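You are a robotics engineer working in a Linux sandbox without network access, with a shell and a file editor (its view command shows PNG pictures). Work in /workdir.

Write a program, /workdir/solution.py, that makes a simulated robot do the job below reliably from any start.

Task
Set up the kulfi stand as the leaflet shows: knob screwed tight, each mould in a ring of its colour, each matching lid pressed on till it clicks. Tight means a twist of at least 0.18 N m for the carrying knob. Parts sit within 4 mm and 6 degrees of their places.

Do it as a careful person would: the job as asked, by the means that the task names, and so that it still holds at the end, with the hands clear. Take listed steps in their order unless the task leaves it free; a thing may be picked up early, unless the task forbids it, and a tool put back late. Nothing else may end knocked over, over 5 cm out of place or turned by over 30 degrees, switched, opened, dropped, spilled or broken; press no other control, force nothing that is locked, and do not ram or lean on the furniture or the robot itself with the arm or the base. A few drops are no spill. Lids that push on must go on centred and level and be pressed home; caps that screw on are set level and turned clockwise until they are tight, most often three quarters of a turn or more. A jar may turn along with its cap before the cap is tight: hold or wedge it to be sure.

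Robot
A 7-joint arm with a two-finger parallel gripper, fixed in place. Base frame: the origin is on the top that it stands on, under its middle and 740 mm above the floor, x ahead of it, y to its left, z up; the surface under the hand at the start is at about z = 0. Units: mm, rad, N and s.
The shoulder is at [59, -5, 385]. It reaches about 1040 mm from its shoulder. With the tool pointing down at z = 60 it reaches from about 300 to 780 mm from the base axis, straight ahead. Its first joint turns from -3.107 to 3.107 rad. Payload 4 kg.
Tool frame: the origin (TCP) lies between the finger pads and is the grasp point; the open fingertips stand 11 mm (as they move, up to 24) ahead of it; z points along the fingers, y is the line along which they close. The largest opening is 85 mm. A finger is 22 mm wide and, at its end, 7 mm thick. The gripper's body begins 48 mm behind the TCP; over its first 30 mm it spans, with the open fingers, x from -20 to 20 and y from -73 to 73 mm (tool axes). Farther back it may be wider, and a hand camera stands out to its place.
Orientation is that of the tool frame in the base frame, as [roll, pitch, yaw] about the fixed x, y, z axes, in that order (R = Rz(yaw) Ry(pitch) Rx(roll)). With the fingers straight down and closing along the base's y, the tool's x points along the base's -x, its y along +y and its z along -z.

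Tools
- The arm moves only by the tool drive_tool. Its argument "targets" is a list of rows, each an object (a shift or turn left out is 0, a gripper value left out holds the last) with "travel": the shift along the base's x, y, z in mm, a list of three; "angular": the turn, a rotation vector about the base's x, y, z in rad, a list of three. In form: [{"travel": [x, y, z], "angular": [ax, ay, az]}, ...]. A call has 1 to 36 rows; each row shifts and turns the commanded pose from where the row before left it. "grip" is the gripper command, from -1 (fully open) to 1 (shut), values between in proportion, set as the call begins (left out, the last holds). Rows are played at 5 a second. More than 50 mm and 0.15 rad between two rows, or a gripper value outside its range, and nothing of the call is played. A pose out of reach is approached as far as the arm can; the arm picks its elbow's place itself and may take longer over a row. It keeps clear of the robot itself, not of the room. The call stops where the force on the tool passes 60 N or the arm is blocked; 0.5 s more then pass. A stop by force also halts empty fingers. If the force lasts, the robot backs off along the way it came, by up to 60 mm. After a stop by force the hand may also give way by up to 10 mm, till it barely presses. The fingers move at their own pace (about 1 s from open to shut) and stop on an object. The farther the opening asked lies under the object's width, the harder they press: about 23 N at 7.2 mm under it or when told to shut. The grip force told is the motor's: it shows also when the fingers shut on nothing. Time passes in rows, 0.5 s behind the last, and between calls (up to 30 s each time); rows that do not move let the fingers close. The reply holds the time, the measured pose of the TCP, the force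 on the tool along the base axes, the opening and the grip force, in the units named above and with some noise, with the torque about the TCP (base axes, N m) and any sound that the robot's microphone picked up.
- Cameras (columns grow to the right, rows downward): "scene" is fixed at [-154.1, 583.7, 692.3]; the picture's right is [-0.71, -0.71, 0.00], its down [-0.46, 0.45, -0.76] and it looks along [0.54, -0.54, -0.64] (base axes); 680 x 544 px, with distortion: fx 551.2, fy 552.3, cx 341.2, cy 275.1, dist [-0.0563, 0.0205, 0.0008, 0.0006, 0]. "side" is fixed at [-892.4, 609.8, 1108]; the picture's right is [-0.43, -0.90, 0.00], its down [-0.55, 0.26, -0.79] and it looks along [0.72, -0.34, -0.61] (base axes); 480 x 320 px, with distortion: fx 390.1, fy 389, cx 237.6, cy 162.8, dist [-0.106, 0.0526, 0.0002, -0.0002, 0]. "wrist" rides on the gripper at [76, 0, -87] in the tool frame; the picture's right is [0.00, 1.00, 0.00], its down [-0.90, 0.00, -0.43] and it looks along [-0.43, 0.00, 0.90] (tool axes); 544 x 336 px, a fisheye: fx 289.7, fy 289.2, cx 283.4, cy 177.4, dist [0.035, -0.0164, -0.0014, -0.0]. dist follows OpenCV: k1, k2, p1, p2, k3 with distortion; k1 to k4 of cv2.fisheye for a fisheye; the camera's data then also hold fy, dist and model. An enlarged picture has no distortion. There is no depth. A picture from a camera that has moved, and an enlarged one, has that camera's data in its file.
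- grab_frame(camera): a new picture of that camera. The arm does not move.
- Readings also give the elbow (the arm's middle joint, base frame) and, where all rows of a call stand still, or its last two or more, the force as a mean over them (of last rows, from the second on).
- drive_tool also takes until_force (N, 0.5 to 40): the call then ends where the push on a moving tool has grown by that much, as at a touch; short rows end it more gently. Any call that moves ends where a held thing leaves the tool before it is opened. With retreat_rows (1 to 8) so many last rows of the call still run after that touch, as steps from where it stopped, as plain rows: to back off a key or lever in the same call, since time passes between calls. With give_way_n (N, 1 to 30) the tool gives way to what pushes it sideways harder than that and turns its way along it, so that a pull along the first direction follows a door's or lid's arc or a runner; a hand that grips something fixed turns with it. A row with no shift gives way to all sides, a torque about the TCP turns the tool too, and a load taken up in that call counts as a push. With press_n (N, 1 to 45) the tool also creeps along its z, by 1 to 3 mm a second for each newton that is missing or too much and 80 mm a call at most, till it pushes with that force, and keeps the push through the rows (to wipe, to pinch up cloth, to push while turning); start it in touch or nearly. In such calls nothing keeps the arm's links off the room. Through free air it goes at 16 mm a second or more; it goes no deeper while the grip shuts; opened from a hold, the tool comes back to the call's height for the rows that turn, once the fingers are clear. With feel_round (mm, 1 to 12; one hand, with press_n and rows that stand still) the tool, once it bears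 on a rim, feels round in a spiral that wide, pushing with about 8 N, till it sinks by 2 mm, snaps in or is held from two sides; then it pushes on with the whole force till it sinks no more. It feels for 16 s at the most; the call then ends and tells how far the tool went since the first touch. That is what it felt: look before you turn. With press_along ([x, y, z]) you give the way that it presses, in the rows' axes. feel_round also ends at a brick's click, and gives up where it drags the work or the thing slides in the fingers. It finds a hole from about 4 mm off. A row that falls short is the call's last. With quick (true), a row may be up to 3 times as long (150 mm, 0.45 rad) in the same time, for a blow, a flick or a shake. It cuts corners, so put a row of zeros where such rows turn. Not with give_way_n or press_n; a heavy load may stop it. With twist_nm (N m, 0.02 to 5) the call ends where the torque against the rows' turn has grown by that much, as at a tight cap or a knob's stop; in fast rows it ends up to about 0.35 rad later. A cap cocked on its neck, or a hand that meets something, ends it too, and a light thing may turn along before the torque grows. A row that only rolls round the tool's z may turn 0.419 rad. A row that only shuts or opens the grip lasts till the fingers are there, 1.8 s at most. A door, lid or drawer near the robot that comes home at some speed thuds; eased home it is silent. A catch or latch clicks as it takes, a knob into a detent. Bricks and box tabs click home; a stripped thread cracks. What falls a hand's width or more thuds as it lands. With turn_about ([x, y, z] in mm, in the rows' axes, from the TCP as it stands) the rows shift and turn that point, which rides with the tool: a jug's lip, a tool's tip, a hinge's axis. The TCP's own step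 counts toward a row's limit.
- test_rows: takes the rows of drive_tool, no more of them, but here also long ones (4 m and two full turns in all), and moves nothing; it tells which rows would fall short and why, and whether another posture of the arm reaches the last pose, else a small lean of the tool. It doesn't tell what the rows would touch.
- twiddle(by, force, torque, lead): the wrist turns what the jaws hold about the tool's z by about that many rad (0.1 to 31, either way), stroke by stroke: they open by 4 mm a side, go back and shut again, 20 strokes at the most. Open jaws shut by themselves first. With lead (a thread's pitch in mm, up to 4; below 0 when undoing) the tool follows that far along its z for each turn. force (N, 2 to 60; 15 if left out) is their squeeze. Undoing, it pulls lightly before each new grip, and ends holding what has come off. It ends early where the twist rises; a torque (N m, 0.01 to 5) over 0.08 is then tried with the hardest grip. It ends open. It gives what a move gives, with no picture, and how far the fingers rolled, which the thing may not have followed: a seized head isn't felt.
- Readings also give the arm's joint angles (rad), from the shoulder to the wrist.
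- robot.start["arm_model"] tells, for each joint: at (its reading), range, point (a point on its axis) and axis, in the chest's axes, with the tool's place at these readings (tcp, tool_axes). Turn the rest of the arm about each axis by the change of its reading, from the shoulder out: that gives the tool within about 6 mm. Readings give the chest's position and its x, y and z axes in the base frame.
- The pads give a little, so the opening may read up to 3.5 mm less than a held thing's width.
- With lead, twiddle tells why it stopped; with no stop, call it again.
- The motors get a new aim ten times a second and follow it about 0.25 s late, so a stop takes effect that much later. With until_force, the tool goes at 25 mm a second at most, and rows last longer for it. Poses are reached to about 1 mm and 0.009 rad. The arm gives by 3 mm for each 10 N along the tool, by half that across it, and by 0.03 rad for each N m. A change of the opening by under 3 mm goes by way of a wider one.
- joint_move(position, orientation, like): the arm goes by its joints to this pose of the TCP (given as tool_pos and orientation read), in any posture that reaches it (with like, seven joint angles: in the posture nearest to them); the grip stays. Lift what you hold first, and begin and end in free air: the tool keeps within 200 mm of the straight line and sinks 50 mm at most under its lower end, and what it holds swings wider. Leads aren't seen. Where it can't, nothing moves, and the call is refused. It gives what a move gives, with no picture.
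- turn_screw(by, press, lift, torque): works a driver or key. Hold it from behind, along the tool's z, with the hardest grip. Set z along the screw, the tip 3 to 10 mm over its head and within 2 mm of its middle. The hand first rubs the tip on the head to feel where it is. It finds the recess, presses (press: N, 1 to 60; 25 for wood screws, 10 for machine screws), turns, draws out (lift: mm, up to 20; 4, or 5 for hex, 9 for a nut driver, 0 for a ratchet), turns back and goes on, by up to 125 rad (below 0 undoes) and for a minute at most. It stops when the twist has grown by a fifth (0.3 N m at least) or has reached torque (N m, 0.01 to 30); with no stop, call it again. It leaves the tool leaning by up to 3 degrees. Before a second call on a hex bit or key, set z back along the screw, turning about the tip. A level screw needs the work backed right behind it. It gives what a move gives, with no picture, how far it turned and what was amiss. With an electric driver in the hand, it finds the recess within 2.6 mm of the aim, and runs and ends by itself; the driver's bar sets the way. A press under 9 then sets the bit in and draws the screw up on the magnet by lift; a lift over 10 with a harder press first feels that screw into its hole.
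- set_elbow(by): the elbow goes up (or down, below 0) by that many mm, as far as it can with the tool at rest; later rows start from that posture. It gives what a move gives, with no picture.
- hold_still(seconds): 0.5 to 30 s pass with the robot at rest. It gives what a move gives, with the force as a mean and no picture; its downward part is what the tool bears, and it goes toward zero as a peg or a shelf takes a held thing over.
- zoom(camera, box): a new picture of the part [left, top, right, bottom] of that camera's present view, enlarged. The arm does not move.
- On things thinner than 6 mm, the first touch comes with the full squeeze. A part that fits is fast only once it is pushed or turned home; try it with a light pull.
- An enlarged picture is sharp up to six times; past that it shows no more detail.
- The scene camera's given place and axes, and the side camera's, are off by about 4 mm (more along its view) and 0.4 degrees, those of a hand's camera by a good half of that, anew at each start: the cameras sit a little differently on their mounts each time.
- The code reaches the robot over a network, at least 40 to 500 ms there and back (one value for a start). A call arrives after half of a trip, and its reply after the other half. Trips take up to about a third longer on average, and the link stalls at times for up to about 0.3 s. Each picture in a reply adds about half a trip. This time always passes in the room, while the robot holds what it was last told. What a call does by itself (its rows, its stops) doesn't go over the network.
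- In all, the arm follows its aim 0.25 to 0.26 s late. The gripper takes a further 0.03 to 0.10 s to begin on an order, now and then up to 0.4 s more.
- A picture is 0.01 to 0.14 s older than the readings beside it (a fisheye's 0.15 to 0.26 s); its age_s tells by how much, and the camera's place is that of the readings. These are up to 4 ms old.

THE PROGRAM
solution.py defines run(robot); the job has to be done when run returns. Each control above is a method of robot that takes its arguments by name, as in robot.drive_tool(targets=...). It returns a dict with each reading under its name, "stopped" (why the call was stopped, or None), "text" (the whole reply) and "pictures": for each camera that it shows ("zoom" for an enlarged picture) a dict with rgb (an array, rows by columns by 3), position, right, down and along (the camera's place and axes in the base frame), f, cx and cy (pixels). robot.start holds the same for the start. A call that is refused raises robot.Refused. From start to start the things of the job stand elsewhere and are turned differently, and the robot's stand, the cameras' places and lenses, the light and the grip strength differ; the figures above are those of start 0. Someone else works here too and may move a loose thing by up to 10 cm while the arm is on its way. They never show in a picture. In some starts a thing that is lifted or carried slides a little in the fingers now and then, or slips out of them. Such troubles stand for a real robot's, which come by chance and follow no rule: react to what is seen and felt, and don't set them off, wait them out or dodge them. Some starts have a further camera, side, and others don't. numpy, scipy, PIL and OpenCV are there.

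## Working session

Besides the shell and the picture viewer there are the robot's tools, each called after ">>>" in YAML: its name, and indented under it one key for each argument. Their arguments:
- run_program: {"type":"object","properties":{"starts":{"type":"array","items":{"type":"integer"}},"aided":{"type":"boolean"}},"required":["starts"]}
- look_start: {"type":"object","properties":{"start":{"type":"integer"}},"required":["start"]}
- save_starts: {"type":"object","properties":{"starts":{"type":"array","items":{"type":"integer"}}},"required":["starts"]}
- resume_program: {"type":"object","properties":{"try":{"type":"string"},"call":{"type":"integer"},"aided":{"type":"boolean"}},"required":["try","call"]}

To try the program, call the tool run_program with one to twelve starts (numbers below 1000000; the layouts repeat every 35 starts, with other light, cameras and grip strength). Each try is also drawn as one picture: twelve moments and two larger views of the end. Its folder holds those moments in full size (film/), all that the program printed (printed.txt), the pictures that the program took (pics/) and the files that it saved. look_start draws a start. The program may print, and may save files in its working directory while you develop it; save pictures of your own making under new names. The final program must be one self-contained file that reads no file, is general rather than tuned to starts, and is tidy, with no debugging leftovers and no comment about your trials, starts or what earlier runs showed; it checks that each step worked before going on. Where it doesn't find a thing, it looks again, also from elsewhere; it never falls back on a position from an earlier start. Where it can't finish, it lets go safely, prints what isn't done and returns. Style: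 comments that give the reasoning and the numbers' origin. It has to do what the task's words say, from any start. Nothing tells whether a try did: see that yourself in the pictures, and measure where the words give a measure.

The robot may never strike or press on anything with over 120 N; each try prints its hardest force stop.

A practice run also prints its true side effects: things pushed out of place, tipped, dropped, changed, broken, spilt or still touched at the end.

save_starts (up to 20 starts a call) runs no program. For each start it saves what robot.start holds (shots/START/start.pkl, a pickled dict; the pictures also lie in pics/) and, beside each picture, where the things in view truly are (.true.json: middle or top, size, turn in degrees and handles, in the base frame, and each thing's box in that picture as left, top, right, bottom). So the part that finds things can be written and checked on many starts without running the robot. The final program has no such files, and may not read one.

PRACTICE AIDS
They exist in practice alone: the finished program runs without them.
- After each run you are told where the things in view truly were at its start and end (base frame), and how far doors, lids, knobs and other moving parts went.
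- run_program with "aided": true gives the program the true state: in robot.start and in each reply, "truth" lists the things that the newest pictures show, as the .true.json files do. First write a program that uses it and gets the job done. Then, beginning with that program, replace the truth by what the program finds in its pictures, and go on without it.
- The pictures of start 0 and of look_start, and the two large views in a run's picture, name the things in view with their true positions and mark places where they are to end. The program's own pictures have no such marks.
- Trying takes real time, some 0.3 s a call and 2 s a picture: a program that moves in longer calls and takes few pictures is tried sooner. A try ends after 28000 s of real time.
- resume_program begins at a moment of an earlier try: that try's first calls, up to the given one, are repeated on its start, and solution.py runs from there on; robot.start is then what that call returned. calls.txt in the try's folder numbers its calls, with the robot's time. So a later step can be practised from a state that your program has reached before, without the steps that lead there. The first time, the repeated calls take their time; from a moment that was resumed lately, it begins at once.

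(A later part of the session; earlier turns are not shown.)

```bash
cd /workdir && cat src/p50_bench.py && cat tmp/c13.py
```

```text
# ---------------------------------------------------------------- the bench, and ways through it

# The hand behind its fingers, in the tool frame, as measured in the scene camera's pictures:
# palm, body and wrist, the plug at the back, the camera, and the housing above the camera.
BODY = np.concatenate([block((-20, 20), (-38, 38), (-85, -48)),
                       *(circle(z, 40 if z > -200 else 48)[::6, 0] for z in range(-85, -341, -30)),
                       block((-56, -35), (-18, 18), (-115, -75)), block((62, 99), (-18, 18), (-114, -77)),
                       block((35, 79), (-46, 46), (-170, -120))])
COMPASS = level(np.radians(np.arange(0, 360, 15)))
HEADINGS = np.radians(np.arange(-150, 151, 7.5))    # tried from the bearing of the arm
TILTS = sorted(0.12 * np.arange(-6, 10), key=abs)    # beyond these, camera or plug meet the table
BANKS = (0, -0.3, 0.3, -0.45, 0.45)


def hand_points(opening, held=None, slide=0):
    """Points on the surface of the hand and of what it holds, in the tool frame; of that,
    also where it would be if it slid out by so much."""
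    corners = finger(opening)
    loops = np.concatenate([corners, (corners + np.roll(corners, 1, 1)) / 2], 1)
    points = np.linspace(loops[:-1], loops[1:], 3, endpoint=False).reshape(-1, 3)
    load = [held.world(held.edges(CAMERA)[0][::3]) + [0, 0, z] for z in {0, slide}] if held else []
    return np.concatenate([points, points * [1, -1, 1], BODY, *load])


def in_hand(thing, tcp, axes):
    """A thing in the frame of the tool that shuts on it, which squares and centres it between the fingers."""
    thing = replace(thing, at=(thing.at - tcp) @ axes.T, axes=thing.axes @ axes.T)
    gripped = thing.world(UP * thing.kind.grip_z)
    return thing.moved(-gripped * [0, 1, 0], np.cross(thing.axes[2], thing.axes[2] * [1, 0, 1]), gripped)


def upright_tilt(axis):
    """The hand's tilt at which a thing with this axis, in the tool frame, is upright."""
    return np.arctan2(axis[..., 0], -axis[..., 2])


def slant_cost(tilt, bank):
    """A strong tilt may flip the wrist over, and lets a part swing in the fingers. Banked fingers
    tip the part as they shut, so they are the last resort."""
    return 10 * abs(tilt) + 25 * tilt ** 2 + 30 * (abs(bank) + (bank != 0))


def grips(thing, tilt=0.0, bank=0.0):
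    """Poses that hold a thing with this tilt and close square to its axis. If it leans, the hand
    leans the same way, so that less tilt is needed to bring it upright."""
    kind, ahead = thing.kind, bearing(thing.at - SHOULDER)
    along = wrap(bearing(thing.axes[2]) - ahead + np.array([0, np.pi]))
    poses = poses_at(thing.at, ahead + np.r_[HEADINGS, along], tilt)
    axis = tool_axes(poses) @ thing.axes[2]
    square, needed = np.abs(axis[:, 1]) < 0.1, np.abs(upright_tilt(axis))
    poses = poses[square & (needed < needed[square].min() + 0.3)]
    poses[:, 5] = bank
    tip = thing.world(UP * kind.grip_z) + kind.depth * tool_axes(poses)[:, 2]
    # The fingertips' lower corners stay 2.5 mm over the table, or over the rack's spokes.
    corner = 11 * abs(np.sin(tilt)) + (kind.width / 2 + 16) * abs(np.sin(bank))
    tip[:, 2] = np.maximum(tip[:, 2], (thing.at[2] + 9 if kind is RACK else 2.5) + corner)
    poses[:, :3] = tip - fingertip(kind.width) * tool_axes(poses)[:, 2]
    return poses


def placings(held, goal, headings=None, lean=0):
    """Poses that bring the held thing to the goal's place, upright or else leaning toward the hand's
    camera; the rack fits at every sixth of a turn."""
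    tilt, ahead = upright_tilt(held.axes[2]) - lean, bearing(goal.at - SHOULDER)
    headings = ahead + HEADINGS if headings is None else np.array(headings)
    if held.kind is RACK:
        turned = bearing(held.axes[0] @ tool_axes(poses_at(goal.at, 0, tilt)))
        headings = np.unique((headings + wrap(goal.turn - turned - headings, SIXTH)).round(5))
    poses = poses_at(goal.at, headings, tilt)
    poses[:, :3] -= held.at @ tool_axes(poses)
    return poses


def pokes(point, tilts):
    """Poses that put the lowest edge of the shut fingertips at a point."""
    poses = poses_at(point, bearing(point - SHOULDER) + HEADINGS[::2, None], tilts).reshape(-1, 6)
    x, _, z = tool_axes(poses).transpose(1, 0, 2)
    poses[:, :3] += 11 * np.sign(poses[:, 4:5]) * x - fingertip(0) * z
    return poses


def carried(held, tcp, axes):
    """A held thing in the base frame."""
    return replace(held, at=tcp + held.at @ axes, axes=held.axes @ axes)


class Bench:
    """What is known of the table: the room, the stand with the parts fitted to it, the loose parts."""

    def __init__(self, leaflet, stand):
        self.leaflet, self.walls = leaflet, []
        self.built, self.loose = [stand], []
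        self.failed = []    # poses from which a step went wrong
        self.random = np.random.default_rng(0)

    @property
    def stand(self):
        return self.built[0]

    def things(self, without=None):
        return [thing for thing in self.built + self.loose if thing is not without]

    def room_distance(self, points):
        """From the leaflet and the walls, less the 5 mm by which their places may be off."""
        walls = (np.maximum(far - points @ normal, points[..., 2] - top) for normal, far, top in self.walls)
        return np.min([self.leaflet.distance(points), *walls], 0) - 5

    def clearance(self, poses, points, without=None):
        """For each pose, the least gap round these tool points and the forearm."""
        world = poses[:, None, :3] + points @ tool_axes(poses)
        gaps = np.minimum(self.room_distance(world), robot_distance(world) - 5)
        gaps = np.minimum(gaps, np.where(world[..., 2] < 1.5, 0, np.inf))
        for thing in self.things(without):
            near = (np.abs(world - thing.middle) < max(thing.kind.radius, thing.kind.height / 2) + 30).all(-1)
            gaps[near] = np.minimum(gaps[near], thing.distance(world[near]))
        forearm = np.linspace(*posture(poses)[:2], 6, axis=1)
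        return np.minimum(gaps.min(1), self.room_distance(forearm).min(1) - 50)

    def best(self, poses, opening, heading, without=None):
        """The best of these poses to come down to from above, with its merit (-inf if none will do):
        room round the hand counts most, then room in the joints, then little tilt and little turning."""
        slack = np.minimum(posture(poses)[2], posture(raised(poses, 100))[2])
        poses, slack = poses[slack > 0], slack[slack > 0]
        if not len(poses):
            return -np.inf, None
        gap = np.min([self.clearance(raised(poses, z), hand_points(opening), without) for z in (0, 25, 70)], 0)
        merit = np.where(gap > 1, 8 * np.log(np.clip(gap, 1, 16)), -np.inf) + 15 * np.minimum(slack, 0.35) \
            - slant_cost(poses[:, 4], poses[:, 5]) - 0.7 * np.abs(poses[:, 3] - heading)
        for pose in self.failed:
            merit -= 12 * np.exp(-norm((poses - pose) / [60, 60, 60, 0.5, 0.2, 0.2]) ** 2)
        return merit.max(), poses[merit.argmax()]

    def is_clear(self, path, points, tight, room):
        """Whether the legs are in reach and keep this much room; near the two ends, `tight` will do."""
        poses = np.concatenate([np.linspace(a, b, int(norm((b - a) * SWEEP) / 18) + 2)
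                                for a, b in zip(path, path[1:])])
        slack = posture(poses)[2]
        if slack.min() < min(0, slack[0] - 0.02):
            return False
        aside = norm(np.delete((poses[:, None] - poses[[0, -1]]) * SWEEP, 2, -1))
        return (self.clearance(poses, points) >= np.minimum((tight + aside / 6).min(1), room)).all()

    def route(self, start, goal, opening, held):
        """The shortest clear way: straight, or up, across and down, perhaps round by a point drawn at random."""
        paths = [[start, goal]]
        for k in range(600):
            height = max(start[2], goal[2]) + min(k // 6 * 12, self.random.uniform(0, 220))
            shares = self.random.uniform(0, 1, 2) if k % 2 else (1, 1)    # far out, an end cannot rise much
            ends = [raised(pose, share * (height - pose[2])) for pose, share in zip((start, goal), shares)]
            via = ends[0] + (ends[1] - ends[0]) * np.repeat(self.random.uniform([0.2, 0], [0.8, 1]), 3)
            via[:2] += self.random.normal(0, 80, 2)
            paths.append([start, ends[0], *([via] if k % 3 else []), ends[1], goal])
        paths.sort(key=lambda path: norm(np.diff(path, axis=0) * [1, 1, 1, 200, 200, 200]).sum() + 30 * len(path))
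        # Rows cut their corners by some mm, and a part can slide by as much as the pads overlap it.
        for room, slide in ((14, 15), (5, 0)):
            points = hand_points(opening, held, slide)
            over = np.array([self.clearance(raised(np.array([start, goal]), z), points) for z in range(0, 121, 8)])
            tight = np.maximum(over.min(0) - 1.5, np.minimum(over[0] - 1.5, 1))    # never tighter than at the ends
            for path in paths:
                if self.is_clear(path, points, tight, room):
                    return [pose for before, pose in zip(path, path[1:]) if norm(pose - before) > 1e-6]
        raise Trouble("there is no clear way")

    def way_out(self, start, points):
        """From under the robot's base plate: a short level step after which there is room to rise."""
        def room(aside):
            poses = np.r_[np.linspace(start, aside, 7)[1:], np.linspace(aside, raised(aside, 100), 11)]
            return min(self.clearance(poses, points).min(), 10) - norm(aside - start) / 50
        return max((shifted(start, far * way) for far in range(20, 181, 20) for way in COMPASS), key=room)

    def push(self, part, heading):
        """The two poses between which the shut fingertips push a part 45 mm to where it has most room."""
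        body, options = part.world(part.edges(1e4 * UP)[0]), [(-np.inf, None)]
        for way in COMPASS:
            swept = body + np.linspace(0, 45, 6)[:, None, None] * way
            room = np.min([self.room_distance(swept), robot_distance(swept),
                           *(thing.distance(swept) for thing in self.things(part))], (0, 2))
            # They come down behind it and meet it after about 10 mm; they stay low, so as not to tip it.
            behind = part.middle - np.arange(120)[:, None] * way
            tip = behind[np.argmax(part.distance(behind) > 19)]
            tip[2] = part.lowest + min(0.6 * (part.middle[2] - part.lowest), 9)
            poses = pokes(tip, (0, -0.5, 0.5))
            free = [self.clearance(shifted(poses, far * way), hand_points(0), part) > 1 for far in (18, 36, 55)]
            merit, pose = self.best(poses[np.all(free, 0) & (posture(shifted(poses, 55 * way))[2] > 0)], 0, heading)
            if pose is not None and room.min() > min(room[0], 4) - 3:
                options.append((merit + min(room[-1], 30), [pose, shifted(pose, 55 * way)]))
        return best_of(options)[1]
# dry planning of the whole job with the true places, for each layout that has a log
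from c3 import *
from a29 import job_of
import lib
seen={}
for f in sorted(glob.glob('/workdir/runs/0[23]*_start*/log.txt')):
    d=f.split('/')[3]; L=open(f).read()
    if d>='029' and re.search(r'^found \d+ \d+ \[\(',L,re.M): seen[int(d.split('start')[1])%35]=d
for k,d in sorted(seen.items()):
    if sys.argv[1:] and str(k) not in sys.argv[1:]: continue
    b=bench_of(d,calls(d)[0][2]['truth']); j=job_of(b); j.arm=type('A',(),{})(); j.arm.pose=np.array([*b.stand.at[:2],170,bearing(b.stand.at-SHOULDER),0,0]); t0=time.time(); out=[]
    for n,t in enumerate([t for t in b.loose if t.kind is MOULD]): t.colour=COLOURS[n%3]
    for n,t in enumerate([t for t in b.loose if t.kind is LID]): t.colour=COLOURS[n%3]
    j.ring_colours=list(COLOURS)*2; used=[]; clear=b.is_clear
    def spy(path,points,tight,room):
        r=clear(path,points,tight,room)
        if r: used.append(room)
        return r
    b.is_clear=spy
    for kind in PARTS:
        for part in sorted([t for t in b.loose if t.kind is kind],key=lambda t:norm(t.at-b.stand.at)):
            m,pose=j.best_grip(part)
            if pose is None: out.append(kind.name+':nogrip'); b.loose.remove(part); continue
            try:
                b.route(j.arm.pose,raised(pose,max(HOVER-pose[2],55)),kind.width+APPROACH,None)
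                held=in_hand(part,pose[:3],tool_axes(pose)); b.loose.remove(part); p=raised(pose,18)
                if robot_distance(np.r_[part.middle[:2],PLATE[0][2]])<kind.radius+10: p=b.way_out(p,hand_points(kind.width,held)); out.append(kind.name+':out')
                m2,q,goal=j.best_place(held,p[3])
                if goal is None: out.append(kind.name+':noplace'); goal=j.places(part)[0]
                else:
                    over=146*UP-25*level(q[3]) if kind is LID else 104*UP
                    b.route(p,shifted(q,over-kind.seat*UP),kind.width,held); j.arm.pose=raised(q,75 if kind is not SPACER else 112)
                b.built.append(replace(goal,at=goal.at-7*UP*(kind is KNOB)))
                if m<-5 or used[-1]<14 or used[-2]<14: out.append('%s:%.0f%s'%(kind.name,m,used[-2:]))
            except Trouble as e:
                out.append(kind.name+':NOWAY')
                if part in b.loose: b.loose.remove(part)
                b.built.append(j.places(part)[0])
    print(k,*out,'%.0fs'%(time.time()-t0),end=' | ',flush=True)
```

```bash
cd /workdir && sed -n 1,400p src/p60_job.py
```

```text
# ---------------------------------------------------------------- the job

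APPROACH = 18    # how much wider than a part the fingers open to take it
SNUG = 2         # and for how much there must be room on the stand, where the neighbours give a little
HOVER = 125      # the TCP's height for a look at a part: the fingertips clear the moulds
PITCH = 1.25     # the knob sinks 7.5 mm in its six turns
TIGHT = 0.24     # N m: the 0.18 asked for, with room for the reading's noise
HOME = 2         # how high a mould may feel to stand: on its seat's rim it would be 4 mm, less the arm's give
TURNS = (0, -0.04, 0.04)    # a fit can catch the wrong one of a seat's edges, this far round the stand
TABLE = ((-200, -800), (1050, 800))    # the part of the table that the arm can reach
# Distances and bearings of spots that cover it, each for 300 mm round.
SEARCH_SPOTS = ((330, 0), (330, -1.1), (330, 1.1), (680, -0.3), (680, 0.3), (680, -0.9), (680, 0.9))


def lookout(ahead, spin, tilt=0.0):
    """A pose on an arc that is always free: nearer than the hand starts, higher than the leaflet,
    and ending short of the robot's mast."""
    ahead = np.clip(ahead, -1.7, 1.7)
    return poses_at(SHOULDER * [1, 1, 0] + 390 * level(ahead) + 330 * UP, ahead + spin, tilt)


class Job:
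    def __init__(self, robot):
        self.robot, self.arm = robot, Arm(robot)
        self.bench, self.room, self.mount = None, None, np.zeros(6)
        scene = robot.start["pictures"]["scene"]    # the fixed camera is aimed at the middle of the work
        self.aim = bearing(scene["position"] - scene["along"] * scene["position"][2] / scene["along"][2] - SHOULDER)
        self.homes = []         # where the things stood at first,
        self.seen = []          # and they, at each place on the table where they have been seen
        self.ring_colours = []
        self.held = None        # the part in the hand, in the tool frame,
        self.tries = 0          # how often it was taken to the stand,
        self.regripped = False  # and whether it has had to be set down
        self.lost = []          # parts that may not be where they were last seen,
        self.searches = 0       # how often the first of them was looked for,
        self.refuted = []       # and where it only seemed to be
        self.tight = False
        self.inspections = 3    # how often at most the moulds are still to be inspected
        self.upset = False      # whether the last step went wrong
        self.stand_lost = False

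    # ---- moving

    def move(self, goal):
        arm, start = self.arm, self.arm.pose
        if self.bench:
            arm.follow(self.bench.route(start, goal, arm.state["opening"], self.held))
        else:
            # Nothing is known of the table yet, so it goes up and along the free arc.
            ends = np.array([start, goal])
            ahead = bearing(ends[:, :3] - SHOULDER)
            arc = np.linspace(*np.stack([ahead, ends[:, 3] - ahead], 1), 2 + int(np.ptp(ahead) / 0.5))
            self.rise(300)
            arm.follow([*(lookout(*stop) for stop in arc[1:-1]), goal])
        arm.raise_elbow()

    def unwind(self):
        """Takes the plain posture. With the upper arm upright and the hand in line with the forearm,
        the joints can turn over without swinging the hand far. The robot does this only with an
        empty hand. Returns whether the hand has moved."""
        arm, ahead = self.arm, float(np.clip(bearing(self.arm.tcp - SHOULDER), -0.9, 0.9))
        if self.held or not arm.twisted:
            return False
        self.move(shifted(lookout(ahead, 0, 0.45), 15 * level(ahead) - 30 * UP))
        with suppress(self.robot.Refused):    # the twisted posture serves too, only less well
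            arm.state = self.robot.joint_move(position=arm.state["tool_pos"], orientation=arm.state["orientation"],
                                              like=[ahead, 0.2, 0, 2.25, 0, 0.25, 0])
        return True

    def travel(self, goal):
        self.move(goal)
        if self.unwind():
            self.move(goal)

    def rise(self, z):
        """Straight up until the TCP is at least this high."""
        pose = self.arm.pose
        if pose[2] < z - 1:
            self.arm.follow([raised(pose, z - pose[2])])

    def side(self):
        """On which side of the arm the camera is: 1 or -1."""
        return np.copysign(1, self.arm.pose[3] - bearing(self.arm.tcp - SHOULDER))

    def go_round(self, spot, z):
        """Takes the camera to three sides of a spot in turn, or as near as reach and room allow."""
        ahead, side = bearing(spot - SHOULDER), self.side()
        for spin, higher in ((1.9 * side, 20), (0, -20), (-1.9 * side, 0)):
            over = poses_at(np.linspace([*spot[:2], z + higher], [*spot[:2], 330], 5), ahead + spin)
            poses = np.linspace(over, lookout(ahead, spin), 25).reshape(-1, 6)
            poses = poses[np.argsort(norm(poses - over[0]))]
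            gaps = self.bench.clearance(poses, hand_points(self.arm.state["opening"], self.held))
            self.travel(next(iter(poses[(posture(poses)[2] > 0.15) & (gaps > 16)]), poses[-1]))
            yield

    # ---- looking

    def picture(self, things=(), margin=22):
        """A picture of the hand's camera; enlarged to just hold these things, if any are given."""
        arm = self.arm
        if things:
            position, axes = arm.tcp + CAMERA @ arm.axes, CAMERA_AXES @ arm.axes
            lens = View(dict(self.robot.start["pictures"]["wrist"], position=position,
                             right=axes[0], down=axes[1], along=axes[2]))
            pixels = lens.project(np.concatenate([t.world(t.edges(position)[0]) for t in things]))
            low = np.clip(pixels.min(0) - margin, 0, lens.size - 60)
            box = np.r_[low, np.clip(pixels.max(0) + margin, low + 60, lens.size)].astype(int).tolist()
            picture = self.robot.zoom(camera="wrist", box=box)["pictures"]["zoom"]
        else:
            picture = self.robot.grab_frame(camera="wrist")["pictures"]["wrist"]
        view = View(picture, self.mount, (arm.tcp, arm.axes, arm.state["opening"]))
        if self.bench:
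            view.blank(self.bench.leaflet.corners())    # its drawings look like parts
        return view

    def sweep(self):
        """Pictures along the free arc, there and back with the camera on either side of the hand,
        where its wide angle spans the table."""
        side, views = self.side(), []
        there = side * np.linspace(0.8, -0.8, 5)
        for offsets, spin in ((there, side), ((there[1:] + there[:-1])[::-1] / 2, -side)):
            for offset in offsets:
                self.travel(lookout(self.aim + offset, spin * np.pi / 2))
                views.append(self.picture())
        return views

    def survey(self):
        """Finds the leaflet, the stand, the parts and the walls."""
        self.bench = None
        self.unwind()
        views = self.sweep()
        self.room = Plan(views, (-400, -1000), (1200, 1000), 4)
        leaflet = find_leaflet(self.room)
        for view in views:
            view.remount(self.mount)
            view.blank(leaflet.corners())
        stands = self.room.candidates(STAND)
        if not stands:
            raise Trouble("the stand was not found")
        bench = self.bench = Bench(leaflet, stands[0][1])
        # Until the camera is calibrated, pictures from different sides disagree; so only the best one is used.
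        rim = bench.stand.world(STAND.face[0][:, 0])
        self.locate_stand([max(views, key=lambda view: view.sees(rim).mean() / norm(view.eye - rim).mean())], lost=True)
        log('leaflet', leaflet.at, np.degrees(leaflet.turn), 'stand', self.bench.stand.at)  # dev
        views = views + self.calibrate()
        for view in views:
            view.remount(self.mount)
        found = find_parts(Plan(views, *TABLE, 2), PARTS, bench.built)
        # The kit lies together; what looks like a part away from the rest is likely someone else's.
        middle = np.median([thing.at for thing in [bench.stand, *found]], 0)
        ranked = sorted(found, key=lambda thing: norm(thing.at - middle) / 400 - found[thing])
        for kind in PARTS:
            for colour in kind.colours:
                parts = [thing for thing in ranked if thing.kind is kind and thing.colour == colour]
                parts += [Thing(kind, middle, colour=colour) for _ in range(kind.count)]
                for part in parts[:kind.count // len(kind.colours)]:
                    # One that fewer than three pictures bear out is looked for from closer by.
                    (bench.loose if found.get(part, 0) > 1.05 else self.lost).append(part)
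        self.homes = [thing.at for thing in bench.things()]
        self.note(*bench.things())
        log('found', len(found), len(self.bench.loose), [(int(np.degrees(bearing(n))), int(d), min(h, 9999)) for n, d, h in self.bench.walls]); report(self)  # dev

    def note(self, *things):
        """Where a thing has been seen there is table, so the walls are beyond it."""
        self.seen += map(replace, things)
        self.bench.walls = find_walls(self.room, self.bench.leaflet, self.seen)

    def calibrate(self):
        """The camera sits a few mm off on its mount. Seen from three sides the stand must come out
        at one spot, which gives the error. Returns wide pictures from those three poses."""
        for _ in range(3):
            wide, close, spots = [], [], []
            for _ in self.go_round(self.bench.stand.at, 170):
                wide.append(self.picture())
                self.locate_stand(wide[-1:])
                close.append(self.picture([self.bench.stand]))
                spots.append(self.bench.stand.at)
            stand = replace(self.bench.stand, at=np.mean(spots, 0))

            def attempt(turn):
                def build(v):
                    return [stand.moved([v[0], v[1], 0], (turn + v[2]) * UP)]
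                values, share = fit(close, build, [8, 8, 0.1, *MOUNT_ERROR], (20, 10, 6, 3, 1.5, 1, 0.7), remount=True)
                log('   calibrate?', values[:6], values[6:] * 1000, share)  # dev
                return share, values[3:], build(values)

            share, mount, built = best_of(map(attempt, TURNS))
            log('calibrate', np.r_[0, 0, 0, mount[:3]], mount[3:] * 1000, share, truth(self, built[0]))  # dev
            if share > 0.75:    # less, and it was moved between the pictures
                self.mount, self.bench.built = mount, built
                return wide
        raise Trouble("the camera could not be calibrated")

    def load(self):
        """What the hand holds, in the base frame, as a list."""
        return [carried(self.held, self.arm.tcp, self.arm.axes)] if self.held else []

    def fit_stand(self, views, shift=np.zeros(3), turns=TURNS, reaches=(6, 3, 1.5, 1), play=0):
        """Fits the stand with all that is on it, from each of these turns; with `play`, it is turned
        by about that against the rest. Returns the share of edges matched and the things."""
        built = self.bench.built

        def attempt(turn):
            def build(v):
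                return [t.moved(shift + [v[0], v[1], 0], (turn + v[2] + play * (1 + v[3]) * (t.kind is STAND)) * UP,
                                built[0].at) for t in built]
            values, share = fit(views, build, [8, 8, 0.1, 1.5], reaches, self.bench.loose + self.load())
            return share, build(values)
        return best_of(map(attempt, turns))

    def locate_stand(self, views, lost=False):
        """Finds the stand where it was, or else wherever someone has put it."""
        share, built = self.fit_stand(views)
        if lost or share < 0.45:
            at = self.bench.stand.at
            spots = [at] + [t.at for _, t in Plan(views, at[:2] - 240, at[:2] + 240, 2).candidates(STAND)[:2]]
            views = sorted(views, key=lambda view: norm(view.eye - at))[:3]
            spots = [self.fit_stand(views, spot - at, [0], (6, 3))[1][0].at for spot in spots]
            share, built = best_of(self.fit_stand(views, spot - at, np.arange(-15, 15) * SIXTH / 30, (2, 1))
                                   for spot in spots)
        log('   stand', built[0].at, '%.1f %.2f' % (np.degrees(built[0].turn), share), 'truth', truth(self, built[0]))  # dev
        self.stand_lost = share < 0.38
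        if self.stand_lost:
            raise Trouble("the stand is not to be seen")
        self.bench.built = built

    def check_stand(self, views):
        """Brings the stand up to date, if any of these pictures shows it from near by."""
        stand = self.bench.stand
        views = [view for view in views if view.sees(stand.world(STAND.face[0][:, 0])).mean() > 0.7
                 and norm((view.hand[0] - stand.at)[:2]) < 220]
        if views:
            self.locate_stand(views)

    def notice(self, part):
        """Looks round under the hand and brings the standing parts there up to date.
        Returns whether this part is among them."""
        view, bench = self.picture(), self.bench
        middle = self.arm.tcp[:2]
        self.check_stand([view])
        standing = [thing for thing in bench.loose if thing.standing]
        found = find_parts(Plan([view], middle - 200, middle + 200, 1.5), {thing.kind for thing in standing},
                           [thing for thing in bench.things() if thing not in standing])
        pairs = [(norm(new.at - old.at), new, old) for new in found for old in standing
                 if new.kind is old.kind and new.colour == old.colour]
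        seen = []
        for distance, new, old in sorted(pairs, key=lambda pair: pair[0]):
            # Someone may have moved it by 100 mm, but to believe that takes a clear sight of it.
            clear = found[new] > 0.55 and view.sees(new.world(new.edges(view.eye)[0])).mean() > 0.8
            if distance < (130 if clear else 6) and new not in seen and old not in seen:
                log('   seen', new, new.at, 'shift %.1f' % distance, 'err', truth(self, new))  # dev
                old.at, old.axes = new.at, new.axes
                seen += [new, old]
                if distance > 20:
                    self.note(old)
        if part not in seen:
            # Glare or the hand's shadow can take a part's colour; where it was, its edges will do.
            new, share = fit_standing([view], part, (4, 2.5, 1.5, 1.2), bench.things(part))
            log('   by edges', new.at - part.at, share)  # dev
            if share < 0.5 or norm(new.at - part.at) > 8:
                return False
            part.at, part.axes = new.at, new.axes
        return True

    def lose(self, part):
        (self.bench.loose if part in self.bench.loose else self.bench.built).remove(part)
        self.lost.append(part)

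    def search(self, part):
        """Looks for a lost part round where it was, each further time at another spot of the table,
        and tries the best guesses from close by."""
        spots = [SHOULDER * [1, 1, 0] + far * level(self.aim + offset) for far, offset in SEARCH_SPOTS]
        spots = [part.at, *sorted(spots, key=lambda spot: norm(spot - part.at))]
        spot = spots[self.searches % len(spots)]
        if spot is spots[0]:
            self.refuted = []
        self.searches += 1
        self.rise(HOVER)
        self.arm.grip(OPEN)
        views = [self.picture() for _ in self.go_round(spot, 240)]
        self.check_stand(views)
        others = self.bench.things()
        dump('search', part, spot, others, self.places(part))  # dev
        guesses = [goal for goal in self.places(part) if fit_free(views, goal, (3, 1.5), others)[1] > 0.6]
        guesses += find_strayed(Plan(views, spot[:2] - 330, spot[:2] + 330, 2), part, others)
        log('search', part, spot)  # dev
        for _ in range(3):
            guesses = [g for g in guesses if all(norm((g.middle - wrong)[:2]) > 20 for wrong in self.refuted)]
            if not guesses:
                break
            middle = guesses[0].middle
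            views = [self.picture(guesses[:1], margin=50) for _ in self.go_round(middle, 160 + middle[2] / 2)]
            near = [guess for guess in guesses if norm((guess.middle - middle)[:2]) < 20]
            found, share = best_guess(views, near[:20] + lies(near[0]), others)
            log('   close', middle, found and (found.middle, found.axes[2], '%.2f' % share, truth(self, found, True)))  # dev
            if share > 0.62:    # a false guess among the stand's many edges gets up to 0.55
                self.lost.remove(part)
                self.searches = 0
                return self.regain(found, views)
            self.refuted.append(middle)
        raise Trouble(f"the {part} is not near {spot[:2].round()}")

    def regain(self, part, views):
        """Takes up a part that has been found again, in its place or loose."""
        kind = part.kind
        for goal in self.places(part):
            # A lid that has slid over its mould's rim stands up to 7 mm proud until it clicks.
            if norm((part.at - goal.at) / [3, 3, 7 if kind is LID else 3]) < 1 and part.axes[2, 2] > 0.997 \
                    and (kind is not RACK or abs(wrap(part.turn - goal.turn, SIXTH)) < 0.07):
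                return self.accept(goal, views, clicked=False)
        if abs(part.lowest) < 4:
            part = part.moved(-part.lowest * UP)    # it rests on the table
        if part.standing:
            part = Thing(kind, part.middle * [1, 1, 0], rot(part.turn * UP).T, part.colour)
            part = fit_standing(views, part, (2, 1), self.bench.things())[0]
        self.bench.loose.append(part)
        self.note(part)

    def measure_held(self, view):
        """Finds how the part sits in the fingers. A poor fit is believed only after a new grip."""
        arm, (thing,) = self.arm, self.load()
        found, share = fit_held(view, thing)
        log('   held', found, 'moved', (found.at - thing.at) @ arm.axes.T, 'axis', found.axes[2] @ arm.axes.T - self.held.axes[2], '%.2f' % share, 'err', truth(self, found))  # dev
        # A lid has so few edges that those of the stand behind it can make up 0.7 of them.
        if share < (0.45 if self.regripped else 0.8 if thing.kind is LID else 0.58):
            raise Trouble(f"the {thing} is not to be made out in the hand")
        self.held = replace(found, at=(found.at - arm.tcp) @ arm.axes.T, axes=found.axes @ arm.axes.T)

    def measure_fitted(self, views, part, rise):
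        """Fits a part on the stand, free to lean and to stand proud by about `rise`. None if it is not there."""
        def build(v):
            return [part.moved(v[:3], [v[3], v[4], 0])]
        play = 0.04 if part.kind is MOULD else 0.015    # a mould can rock in its ring
        others = [thing for thing in self.bench.things(part) if thing.kind is not RACK]
        values, share = fit(views, build, [0.8, 0.8, rise, play, play], (3, 2, 1.5, 1, 0.7), others + self.load())
        log('   fitted', part, values[:3], values[3:], '%.2f' % share, 'err', truth(self, build(values)[0]))  # dev
        # A bare mould's rim can pass for 0.55 of a lid's edges.
        return build(values)[0] if share > (0.62 if part.kind is LID else 0.4) and norm(values[:3] / [4, 4, 6]) < 1 else None

    # ---- picking up

    def places(self, part):
        """Where the part may go on the stand."""
        stand, kind, built = self.bench.stand, part.kind, self.bench.built
        if kind is MOULD:
            # Seat and ring each leave it about 2 mm, and the rack may be turned a little against the stand.
            spots = np.mean([t.world(RINGS) for t in built if t.kind in (STAND, RACK)], 0)
            spots = [spot for spot, colour in zip(spots, self.ring_colours) if colour == part.colour]
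        elif kind is LID:
            spots = [t.world(UP * MOULD.height) for t in built if t.kind is MOULD and t.colour == part.colour]
        else:
            spots = [stand.at]
        return [Thing(kind, raised(spot, kind.seat - spot[2]), stand.axes, part.colour) for spot in spots
                if not any(t.kind is kind and norm((t.at - spot)[:2]) < 20 for t in built)]

    def best_place(self, held, heading):
        """The merit, the pose and the goal of the best way to put a held part on the stand."""
        options = [(-np.inf, None, None)]
        for goal in self.places(held):
            poses = placings(held, goal)
            # The knob is turned about its own axis, which must be about the tool's.
            if abs(poses[0, 4]) < (0.15 if held.kind is KNOB else 0.75):
                options.append((*self.bench.best(poses, held.kind.width + SNUG, heading), goal))
        return best_of(options)

    def best_grip(self, part):
        """The merit and the pose of the best grip on a loose part. One that does not also serve for
        putting it on the stand comes second, for the part has to be set down and gripped anew;
        one from which it cannot even be stood upright comes last."""
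        best, banks = (-np.inf, None), [0] if part.kind in (RACK, LID) else BANKS    # those two are too flat
        for slant in sorted(product(TILTS, banks), key=lambda slant: slant_cost(*slant)):
            if best[0] > 22 - slant_cost(*slant):
                break
            merit, pose = self.bench.best(grips(part, *slant), part.kind.width + APPROACH, self.arm.pose[3], part)
            if merit > best[0] and part.distance(pose[:3] + BODY @ tool_axes(pose)).min() > 3:
                held = in_hand(part, pose[:3], tool_axes(pose))
                needed = upright_tilt(held.axes[2])
                merit += np.clip(self.best_place(held, pose[3])[0] - 18, -22, 0) - 70 * max(abs(needed - 0.1) - 0.75, 0)
                best = best_of([best, (merit, pose)])
        return best

    def pick(self, part):
        """Looks at the part from just above, where it must still be, and then takes it.
        One that does not stand has only just been searched out."""
        arm, bench, kind = self.arm, self.bench, part.kind
        arm.grip(kind.width + APPROACH)
        for _ in range(4):
            merit, pose = self.best_grip(part)
            log('pick', part, part.at, 'merit %.1f' % merit, pose)  # dev
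            if merit == -np.inf:
                return self.nudge(part)
            bench.failed.append(pose)    # until it has worked
            self.travel(raised(pose, max(HOVER - pose[2], 55)))
            before = part.at
            if part.standing and not self.notice(part):
                self.lose(part)
                raise Trouble(f"the {part} is not where it was")
            pose[:3] += part.at - before
            if norm(part.at - before) < 10 and bench.best(pose[None], arm.asked, 0, part)[0] > -np.inf:
```

```bash
cd /workdir && sed -n 401,800p src/p60_job.py
```

```text
                break
            bench.failed.pop()
        else:
            raise Trouble(f"the {part} does not stay put")
        if not part.standing:
            self.lose(part)    # should the grip fail, it may have rolled
        above = raised(pose, max(2 * part.middle[2] - part.lowest + 8 + fingertip(arm.asked) - pose[2], 15))
        arm.follow([above], until_force=6)
        arm.settle(above, within=1.2)
        if arm.shift(pose[:3] - arm.tcp, until_force=6):
            raise Trouble(f"the fingers touched something beside the {part}")
        self.shut_on(part)
        (bench.loose if part.standing else self.lost).remove(part)
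        bench.failed.pop()
        self.tries = 0
        on_stand = norm((part.middle - bench.stand.at)[:2]) < STAND.radius + 25
        self.rise(arm.tcp[2] + max(100 * on_stand - part.lowest, 18))
        if robot_distance(np.r_[part.middle[:2], PLATE[0][2]]) < kind.radius + 10:
            arm.follow([bench.way_out(arm.pose, hand_points(kind.width, self.held))])

    def nudge(self, part):
        """Pushes a part that there is no room to grip into the open; then it has to be found again."""
        arm, poses = self.arm, self.bench.push(part, self.arm.pose[3])
        log('nudge', part, part.middle, poses)  # dev
        try:
            if not poses:
                raise Trouble(f"there is no room to grip the {part}")
            self.bench.failed.append(poses[0])
            arm.grip(0)
            self.travel(raised(poses[0], 40))
            arm.follow(poses, until_force=6)
        finally:
            self.lose(part)

    def shut_on(self, part):
        self.arm.grip(0)
        if abs(self.arm.state["opening"] + 1 - part.kind.width) > 4:    # the pads give by up to 3.5 mm
            raise Trouble(f"the {part} is not between the fingers")
        self.held = in_hand(part, self.arm.tcp, self.arm.axes)

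    def slipped(self):
        return self.held and self.arm.state["opening"] < self.held.kind.width / 2

    def check_hold(self):
        if self.slipped():
            raise Trouble(f"the {self.held} slipped out of the fingers")

    def let_go(self, wider=None):
        (part,), self.held = self.load(), None
        self.arm.grip(part.kind.width + (wider or part.kind.release))
        return part

    def open_spots(self, radius):
        """Spots between the stand and where the parts were: the most open first, at a handy reach."""
        bench = self.bench
        spots = np.linspace(bench.stand.at, self.homes, 12)[3:].reshape(-1, 3)
        spots = np.concatenate([spots, (spots + np.roll(spots, 1, 0)) / 2])
        room = np.min([bench.room_distance(spots + 20 * UP) - 30, robot_distance(spots + 60 * UP) - 30,
                       *(t.distance(spots + 5 * UP) for t in bench.things())], 0) - radius
        comfort = np.minimum(room, 70) - 0.3 * np.maximum(np.abs(norm((spots - SHOULDER)[:, :2]) - 480) - 90, 0)
        order = np.argsort(0.03 * norm(spots - self.arm.tcp) - comfort)
        return spots[order[room[order] > 12][:40:4]]

    def set_down(self):
        """Sets the held part down on the table, to be gripped anew, as nearly upright as the hand can
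        turn it. Of the ways to do so it takes that with the best next grip."""
        arm, bench, held, kind = self.arm, self.bench, self.held, self.held.kind
        # A lid's middle is over its rim at a lean of 1.2 rad; let go well short of that, it falls upright.
        leans = {RACK: [0], LID: [0, 0.5, 0.8, 1, kind.lying, np.pi]}.get(kind, [0, kind.lying, np.pi])
        options = []
        # It is aimed a little high, in case the hand comes down on the table first.
        for lean, high in product(np.copysign(leans, upright_tilt(held.axes[2])), (6, 14, 24)):
            low = held.leaning(lean, 0, np.zeros(3))
            for spot in self.open_spots(max(kind.radius, kind.height * (lean != 0))):
                poses = placings(held, Thing(kind, raised(spot, low.at[2] - low.lowest + high)), lean=lean)
                for group in np.array_split(poses, 5 if lean else 1):
                    merit, pose = bench.best(group, kind.width + APPROACH, arm.pose[3])
                    if merit > -np.inf:
                        options.append((merit, pose, carried(held, raised(pose[:3], -high), tool_axes(pose))))
            if options:
                break
        else:
            raise Trouble(f"there is no room to set the {held} down")
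        options = sorted(options, key=lambda option: -option[0])[:14 if lean else 4]
        merit, pose, part = max(options, key=lambda option: option[0] + max(self.best_grip(option[2])[0], -199))
        log('set down', held, lean, high, part.at, merit, pose)  # dev
        bench.failed.append(pose)
        self.travel(raised(pose, 20))
        body_height = (arm.tcp + BODY @ arm.axes)[:, 2].min()
        arm.shift(-min(45, body_height - 3) * UP, until_force=3)
        self.check_hold()
        bench.failed.pop()
        self.lost.append(self.let_go(APPROACH))    # it may tip or roll
        self.regripped = True
        self.rise(HOVER + 20)

    # ---- putting in

    def sight(self):
        """Brings the held part over its place and measures both. Returns the pose that seats it, and the goal."""
        arm, bench, kind = self.arm, self.bench, self.held.kind
        for _ in range(4):
            merit, pose, goal = self.best_place(self.held, arm.pose[3])
            log('place', goal, goal and goal.at, 'merit %.1f' % merit, pose)  # dev
            if merit == -np.inf:
                return None, None
            bench.failed.append(pose)
            # Clear of the post and the moulds; a lid is held aside, over the knob, to show the rim.
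            over = 146 * UP - 25 * level(pose[3]) if kind is LID else 104 * UP
            self.travel(shifted(pose, over - kind.seat * UP))
            self.check_hold()
            view = self.picture(self.load() + bench.built)
            self.measure_held(view)
            share, built = self.fit_stand([view])
            log('   stand', built[0].at, '%.1f %.2f' % (np.degrees(built[0].turn), share), 'truth', truth(self, built[0]))  # dev
            if share < 0.45:
                self.locate_stand([self.picture()])
            else:
                bench.built = built
            for k, mould in enumerate(bench.built):
                if kind is LID and mould.kind is MOULD and norm((mould.at - goal.at)[:2]) < 10:
                    bench.built[k] = self.measure_fitted([view], mould, 0.1) or mould
            now = min(self.places(self.held), key=lambda place: norm(place.at - goal.at))
            poses = placings(self.held, now, [pose[3]])
            near = norm((poses[0] - pose) * [1, 1, 0, 50, 100, 0]) < 15
            if near and bench.best(poses, kind.width + SNUG, 0)[0] > -np.inf:
                return poses[0], now
            bench.failed.pop()
        raise Trouble("the stand does not stay put")

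    def insert(self, pose, kind):
        """Lowers the held part into its place by touch. Returns whether it clicked."""
        arm = self.arm
        above = raised(pose, kind.entry + 3 - kind.seat)
        arm.follow([raised(pose, arm.tcp[2] - pose[2]), above], until_force=6)
        arm.settle(above, self.held.at)
        arm.sounds = ""

        def proud():
            return arm.tcp[2] - pose[2]

        def lower():
            touch = arm.shift(-(proud() + 6) * UP, until_force=4)
            self.check_hold()
            return touch

        touched = lower()
        if kind is MOULD:
            # Slid along the seat's rim, its foot would stick; so it is lifted and tried a little aside.
            for aside in 2 * level(SIXTH * np.array([0, 3, 1, 4, 2, 5])):
                if proud() > HOME:
                    log('   peck at %.1f' % proud())  # dev
                    arm.shift(5 * UP)
                    arm.settle(shifted(pose, proud() * UP + aside), self.held.at, within=0.8)
                    touched = lower()
        elif proud() > 3 and "snap" not in arm.sounds:    # it bears on a rim
            log('   feel at %.1f' % proud())  # dev
            arm.drive(np.zeros((3, 6)), press_n=10, feel_round=4, press_along=[0, 0, -1])
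        if kind is LID and touched and proud() < 5 and "snap" not in arm.sounds:
            arm.shift(-8 * UP, until_force=15)    # at about 17 N it would slide in the fingers
        self.check_hold()
        log('   inserted %.1f' % (self.load()[0].at[2] - kind.seat), arm.sounds)  # dev
        clicked = kind is LID and "snap" in arm.sounds
        # Its height in the fingers is known to 3 mm; a knob that had missed its thread would stand 7 mm proud.
        if not clicked and not (touched and proud() < (HOME if kind is MOULD else 5)):
            self.inspections = max(self.inspections, kind is LID)    # it may have upset the mould
            raise Trouble(f"the {self.held} did not go home")
        return clicked

    def put_in(self):
        """Puts the held part on the stand. False if that cannot be done with this grip."""
        arm, bench, kind = self.arm, self.bench, self.held.kind
        pose, goal = self.sight()
        if goal is None:
            return False
        clicked = self.insert(pose, kind)
        bench.failed.pop()
        self.regripped = False
        if kind is KNOB:
            bench.built.append(goal)
            self.screw_down(free=4.5)
        else:
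            self.let_go()
            self.accept(goal, [], clicked)
        return True

    def look_at_stand(self):
        """A close picture of the stand from above, where the hand has just let go."""
        bench = self.bench
        self.rise(max(thing.at[2] + thing.kind.height for thing in bench.built[:1] + bench.built[-1:]) + 75)
        views = [self.picture(bench.built)]
        self.locate_stand(views)
        return views

    def accept(self, part, views, clicked):
        """Takes a part to be in its place, if the pictures agree; with none given, it takes one."""
        bench = self.bench
        bench.built.append(part)
        try:
            views = views or self.look_at_stand()
            found = self.measure_fitted(views, bench.built[-1], 2.5)
            log('   done', part, 'clicked', clicked, 'truth', truth(self, found or part, True))  # dev
            if not found and not clicked:
                raise Trouble(f"the {part} is not to be seen in its place")
            if part.kind is LID and not clicked:
                self.press(bench.built[-1])
        except Trouble:
            self.lose(bench.built[-1])
            raise

    def press(self, lid):
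        """Presses a lid that has not clicked with the shut fingers."""
        arm = self.arm
        arm.grip(0)
        merit, pose = self.bench.best(pokes(lid.world(UP * (LID.height + 12)), TILTS[:9]), 0, arm.pose[3])
        if merit == -np.inf:
            raise Trouble(f"there is no room to press the {lid}")
        self.travel(pose)
        arm.settle(pose, within=1)
        arm.sounds = ""
        arm.shift(-24 * UP, until_force=25)
        log('   pressed', arm.tcp[2] - pose[2] + 12, arm.sounds)  # dev
        if "snap" not in arm.sounds and abs(arm.tcp[2] - pose[2] + 12) > 1.5:
            raise Trouble(f"the {lid} does not click")
        self.rise(pose[2] + 50)

    def screw_down(self, free):
        """Turns the knob on its thread clockwise, stroke by stroke, until it is tight.
        After the turns that are sure to be `free` it goes slowly, so that the stop comes in time."""
        arm, bench, turned = self.arm, self.bench, 0.0
        knob = bench.built[-1]
        ahead = bearing(knob.at - SHOULDER)
        while not self.tight:
            if turned > 9 * 2 * np.pi:    # the thread takes about six turns
                self.lose(bench.built[-1])
                raise Trouble("the knob does not get tight")
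            if not self.held:
                pose = poses_at(grips(knob)[0, :3], ahead + 1.8)
                if norm(pose[:3] - arm.tcp) > 10:
                    arm.grip(KNOB.width + APPROACH)
                    self.travel(raised(pose, 50))
                    arm.follow([pose], until_force=6)
                else:
                    arm.follow([poses_at(pose[:3], arm.pose[3])])
                    arm.roll(pose[3] - arm.pose[3])
                    arm.raise_elbow()
                arm.settle(pose, within=1)
                self.shut_on(knob)
            try:
                pace, start = 0.3 if turned < free * 2 * np.pi else 0.1, arm.pose
                rows = [[0, 0, -PITCH * pace / (2 * np.pi), 0, 0, -pace]] * min(int((start[3] - ahead + 1.8) / pace), 36)
                axis = self.load()[0].world(UP * KNOB.grip_z) - arm.tcp
                if rows and arm.drive(rows, twist_nm=0.12, turn_about=axis.tolist()):
                    self.check_hold()
                    self.tight = self.tighten()
                turned += max(start[3] - arm.pose[3], 0.5)
                log('   turned %.2f' % (turned / 2 / np.pi), truth(self, knob, True))  # dev
            finally:
                part = self.let_go()
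            knob = replace(knob, at=np.r_[part.world(UP * KNOB.grip_z)[:2], part.at[2]])
        bench.built[-1] = replace(bench.built[-1], at=raised(bench.stand.at, RACK.seat + RACK.height))

    def inspect_frame(self):
        """The rack has some degrees of play on the post until the knob is tight. The moulds' seats
        can glare from one side, so their turn against the rack is measured from three."""
        bench = self.bench
        views = self.look_at_stand()
        views += [self.picture(bench.built) for _ in self.go_round(bench.stand.at, 200)]
        self.locate_stand(views, lost=True)    # the twist on the knob may have turned it
        fits = [self.fit_stand(views, turns=[0], reaches=(1.5, 1, 0.7), play=play)
                for play in np.linspace(-0.05, 0.05, 6)]
        log('   play', *('%.1f %.1f %.3f |' % (np.degrees(b[0].turn), np.degrees(b[2].turn), s) for s, b in fits), truth(self, bench.stand, True), truth(self, bench.built[2], True))  # dev
        bench.built = best_of(fits)[1]
        if not self.measure_fitted(views, bench.built[-1], 2.5):
            self.tight = False
            raise Trouble("the knob does not sit on the rack")
        self.ring_colours = ring_colours(views, bench.built[-2], bench.things(bench.built[-2]))

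    def inspect_moulds(self):
        """One picture does not show whether a mould's foot is on its seat's rim; three do.
        Such a mould is to be put in anew."""
        bench = self.bench
        views = [self.picture(bench.built) for _ in self.go_round(bench.stand.at, 215)]
        self.locate_stand(views)
        self.inspections -= 1
        lids = [thing for thing in bench.built if thing.kind is LID]
        for mould in [t for t in bench.built if t.kind is MOULD and all(norm((t.at - lid.at)[:2]) > 20 for lid in lids)]:
            found = self.measure_fitted(views, mould, 2.5)
            if not found:
                self.lose(mould)
            elif found.at[2] > MOULD.seat + HOME or norm(found.axes[2, :2]) > 0.06:    # seated, it leans 0.03
                print(f"the {mould} stands askew; putting it in anew")
                bench.built.remove(mould)
                bench.loose.append(found)
        if MOULD not in self.to_do():
            self.inspections = 0

    def tighten(self):
        """Turns on in small steps until the wrist feels the torque asked for."""
        arm, felt = self.arm, []
        for step in range(14):
            felt.append(arm.state["wrist_torque"][2])
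            if step and min(felt[-2:]) > TIGHT:
                log('   tight', felt)  # dev
                return True
            # A light press helps the table to hold the loose stand.
            arm.drive([[0, 0, -0.4 * (arm.state["force"][2] < 5), 0, 0, -0.04]])
        log('   not tight', felt)  # dev
        return False

    # ---- the whole

    def recover(self):
        """After trouble: frees the hand, lifts it by touch and, if need be, finds the stand again."""
        arm = self.arm
        if not self.held and arm.asked == 0:
            arm.grip(arm.state["opening"] + 8)
        goal = arm.tcp[2] + np.clip(180 - arm.tcp[2], 1, 100)
        if arm.shift((goal - arm.tcp[2]) * UP, until_force=10):    # the end of a push also counts as a touch
            arm.shift((goal - arm.tcp[2]) * UP, until_force=10)
        if self.slipped():
            print(f"the {self.held} was dropped")
            self.lost += self.load()
            self.held = None
        self.unwind()
        if self.seen and self.stand_lost:
            self.locate_stand([self.picture() for _ in self.go_round(self.bench.stand.at, 230)])
        self.upset = False

    def to_do(self):
        """The kinds of part not yet on the stand, one entry for each part, in the leaflet's order."""
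        built = [thing.kind for thing in self.bench.built] if self.bench else []
        return [kind for kind in PARTS for _ in range(kind.count - built.count(kind))]

    def step(self):
        if self.upset:
            self.recover()
        elif not self.seen:
            self.survey()
        elif self.held:
            self.tries += 1
            if self.tries > 3 or not self.put_in():
                self.tries = 0
                self.set_down()
        elif self.lost:
            self.search(self.lost[0])
        elif KNOB not in self.to_do() and not self.tight:
            self.screw_down(free=0)
        elif self.tight and not self.ring_colours:
            self.inspect_frame()
        elif self.to_do()[0] is LID and self.inspections:
            self.inspect_moulds()
        else:
            # A part that has fallen comes first, else the nearest that can be gripped well.
            parts = sorted((thing for thing in self.bench.loose if thing.kind is self.to_do()[0]),
                           key=lambda thing: (thing.standing, norm(thing.at - self.bench.stand.at)))
            merits = {}
            for part in parts:
                merits[part] = self.best_grip(part)[0] + 200 * (not part.standing)
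                if merits[part] > 8:
                    break
            self.pick(max(merits, key=merits.get))

    def leave(self):
        """Puts down what is still held and takes the hand away."""
        if self.held and not self.slipped():
            try:
                self.set_down()
            except Trouble:
                self.arm.shift(-self.arm.tcp[2] * UP, until_force=3)
                self.let_go()
        self.rise(280)


def run(robot):
    robot = Spy(robot)  # dev
    job = Job(robot)
    robot.job = job  # dev
    left, idle = len(job.to_do()), 0
    # Even a part that has to be searched out and turned over twice takes only a dozen steps.
    while job.to_do() and idle < 80:
        try:
            job.step()
        except (Trouble, robot.Refused) as trouble:
            print(f"{trouble}; looking again")
            log('TROUBLE', trouble)  # dev
            job.upset = True
        left, idle = min(left, len(job.to_do())), 0 if len(job.to_do()) < left else idle + 1
    try:
        job.leave()
    except (Trouble, robot.Refused) as trouble:
        print(f"the hand could not be taken away: {trouble}")
    undone = [kind.name for kind in job.to_do()] + ["tightening the knob"] * (not job.tight)
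    print("not done: " + ", ".join(undone) if undone else "the stand is set up")
```

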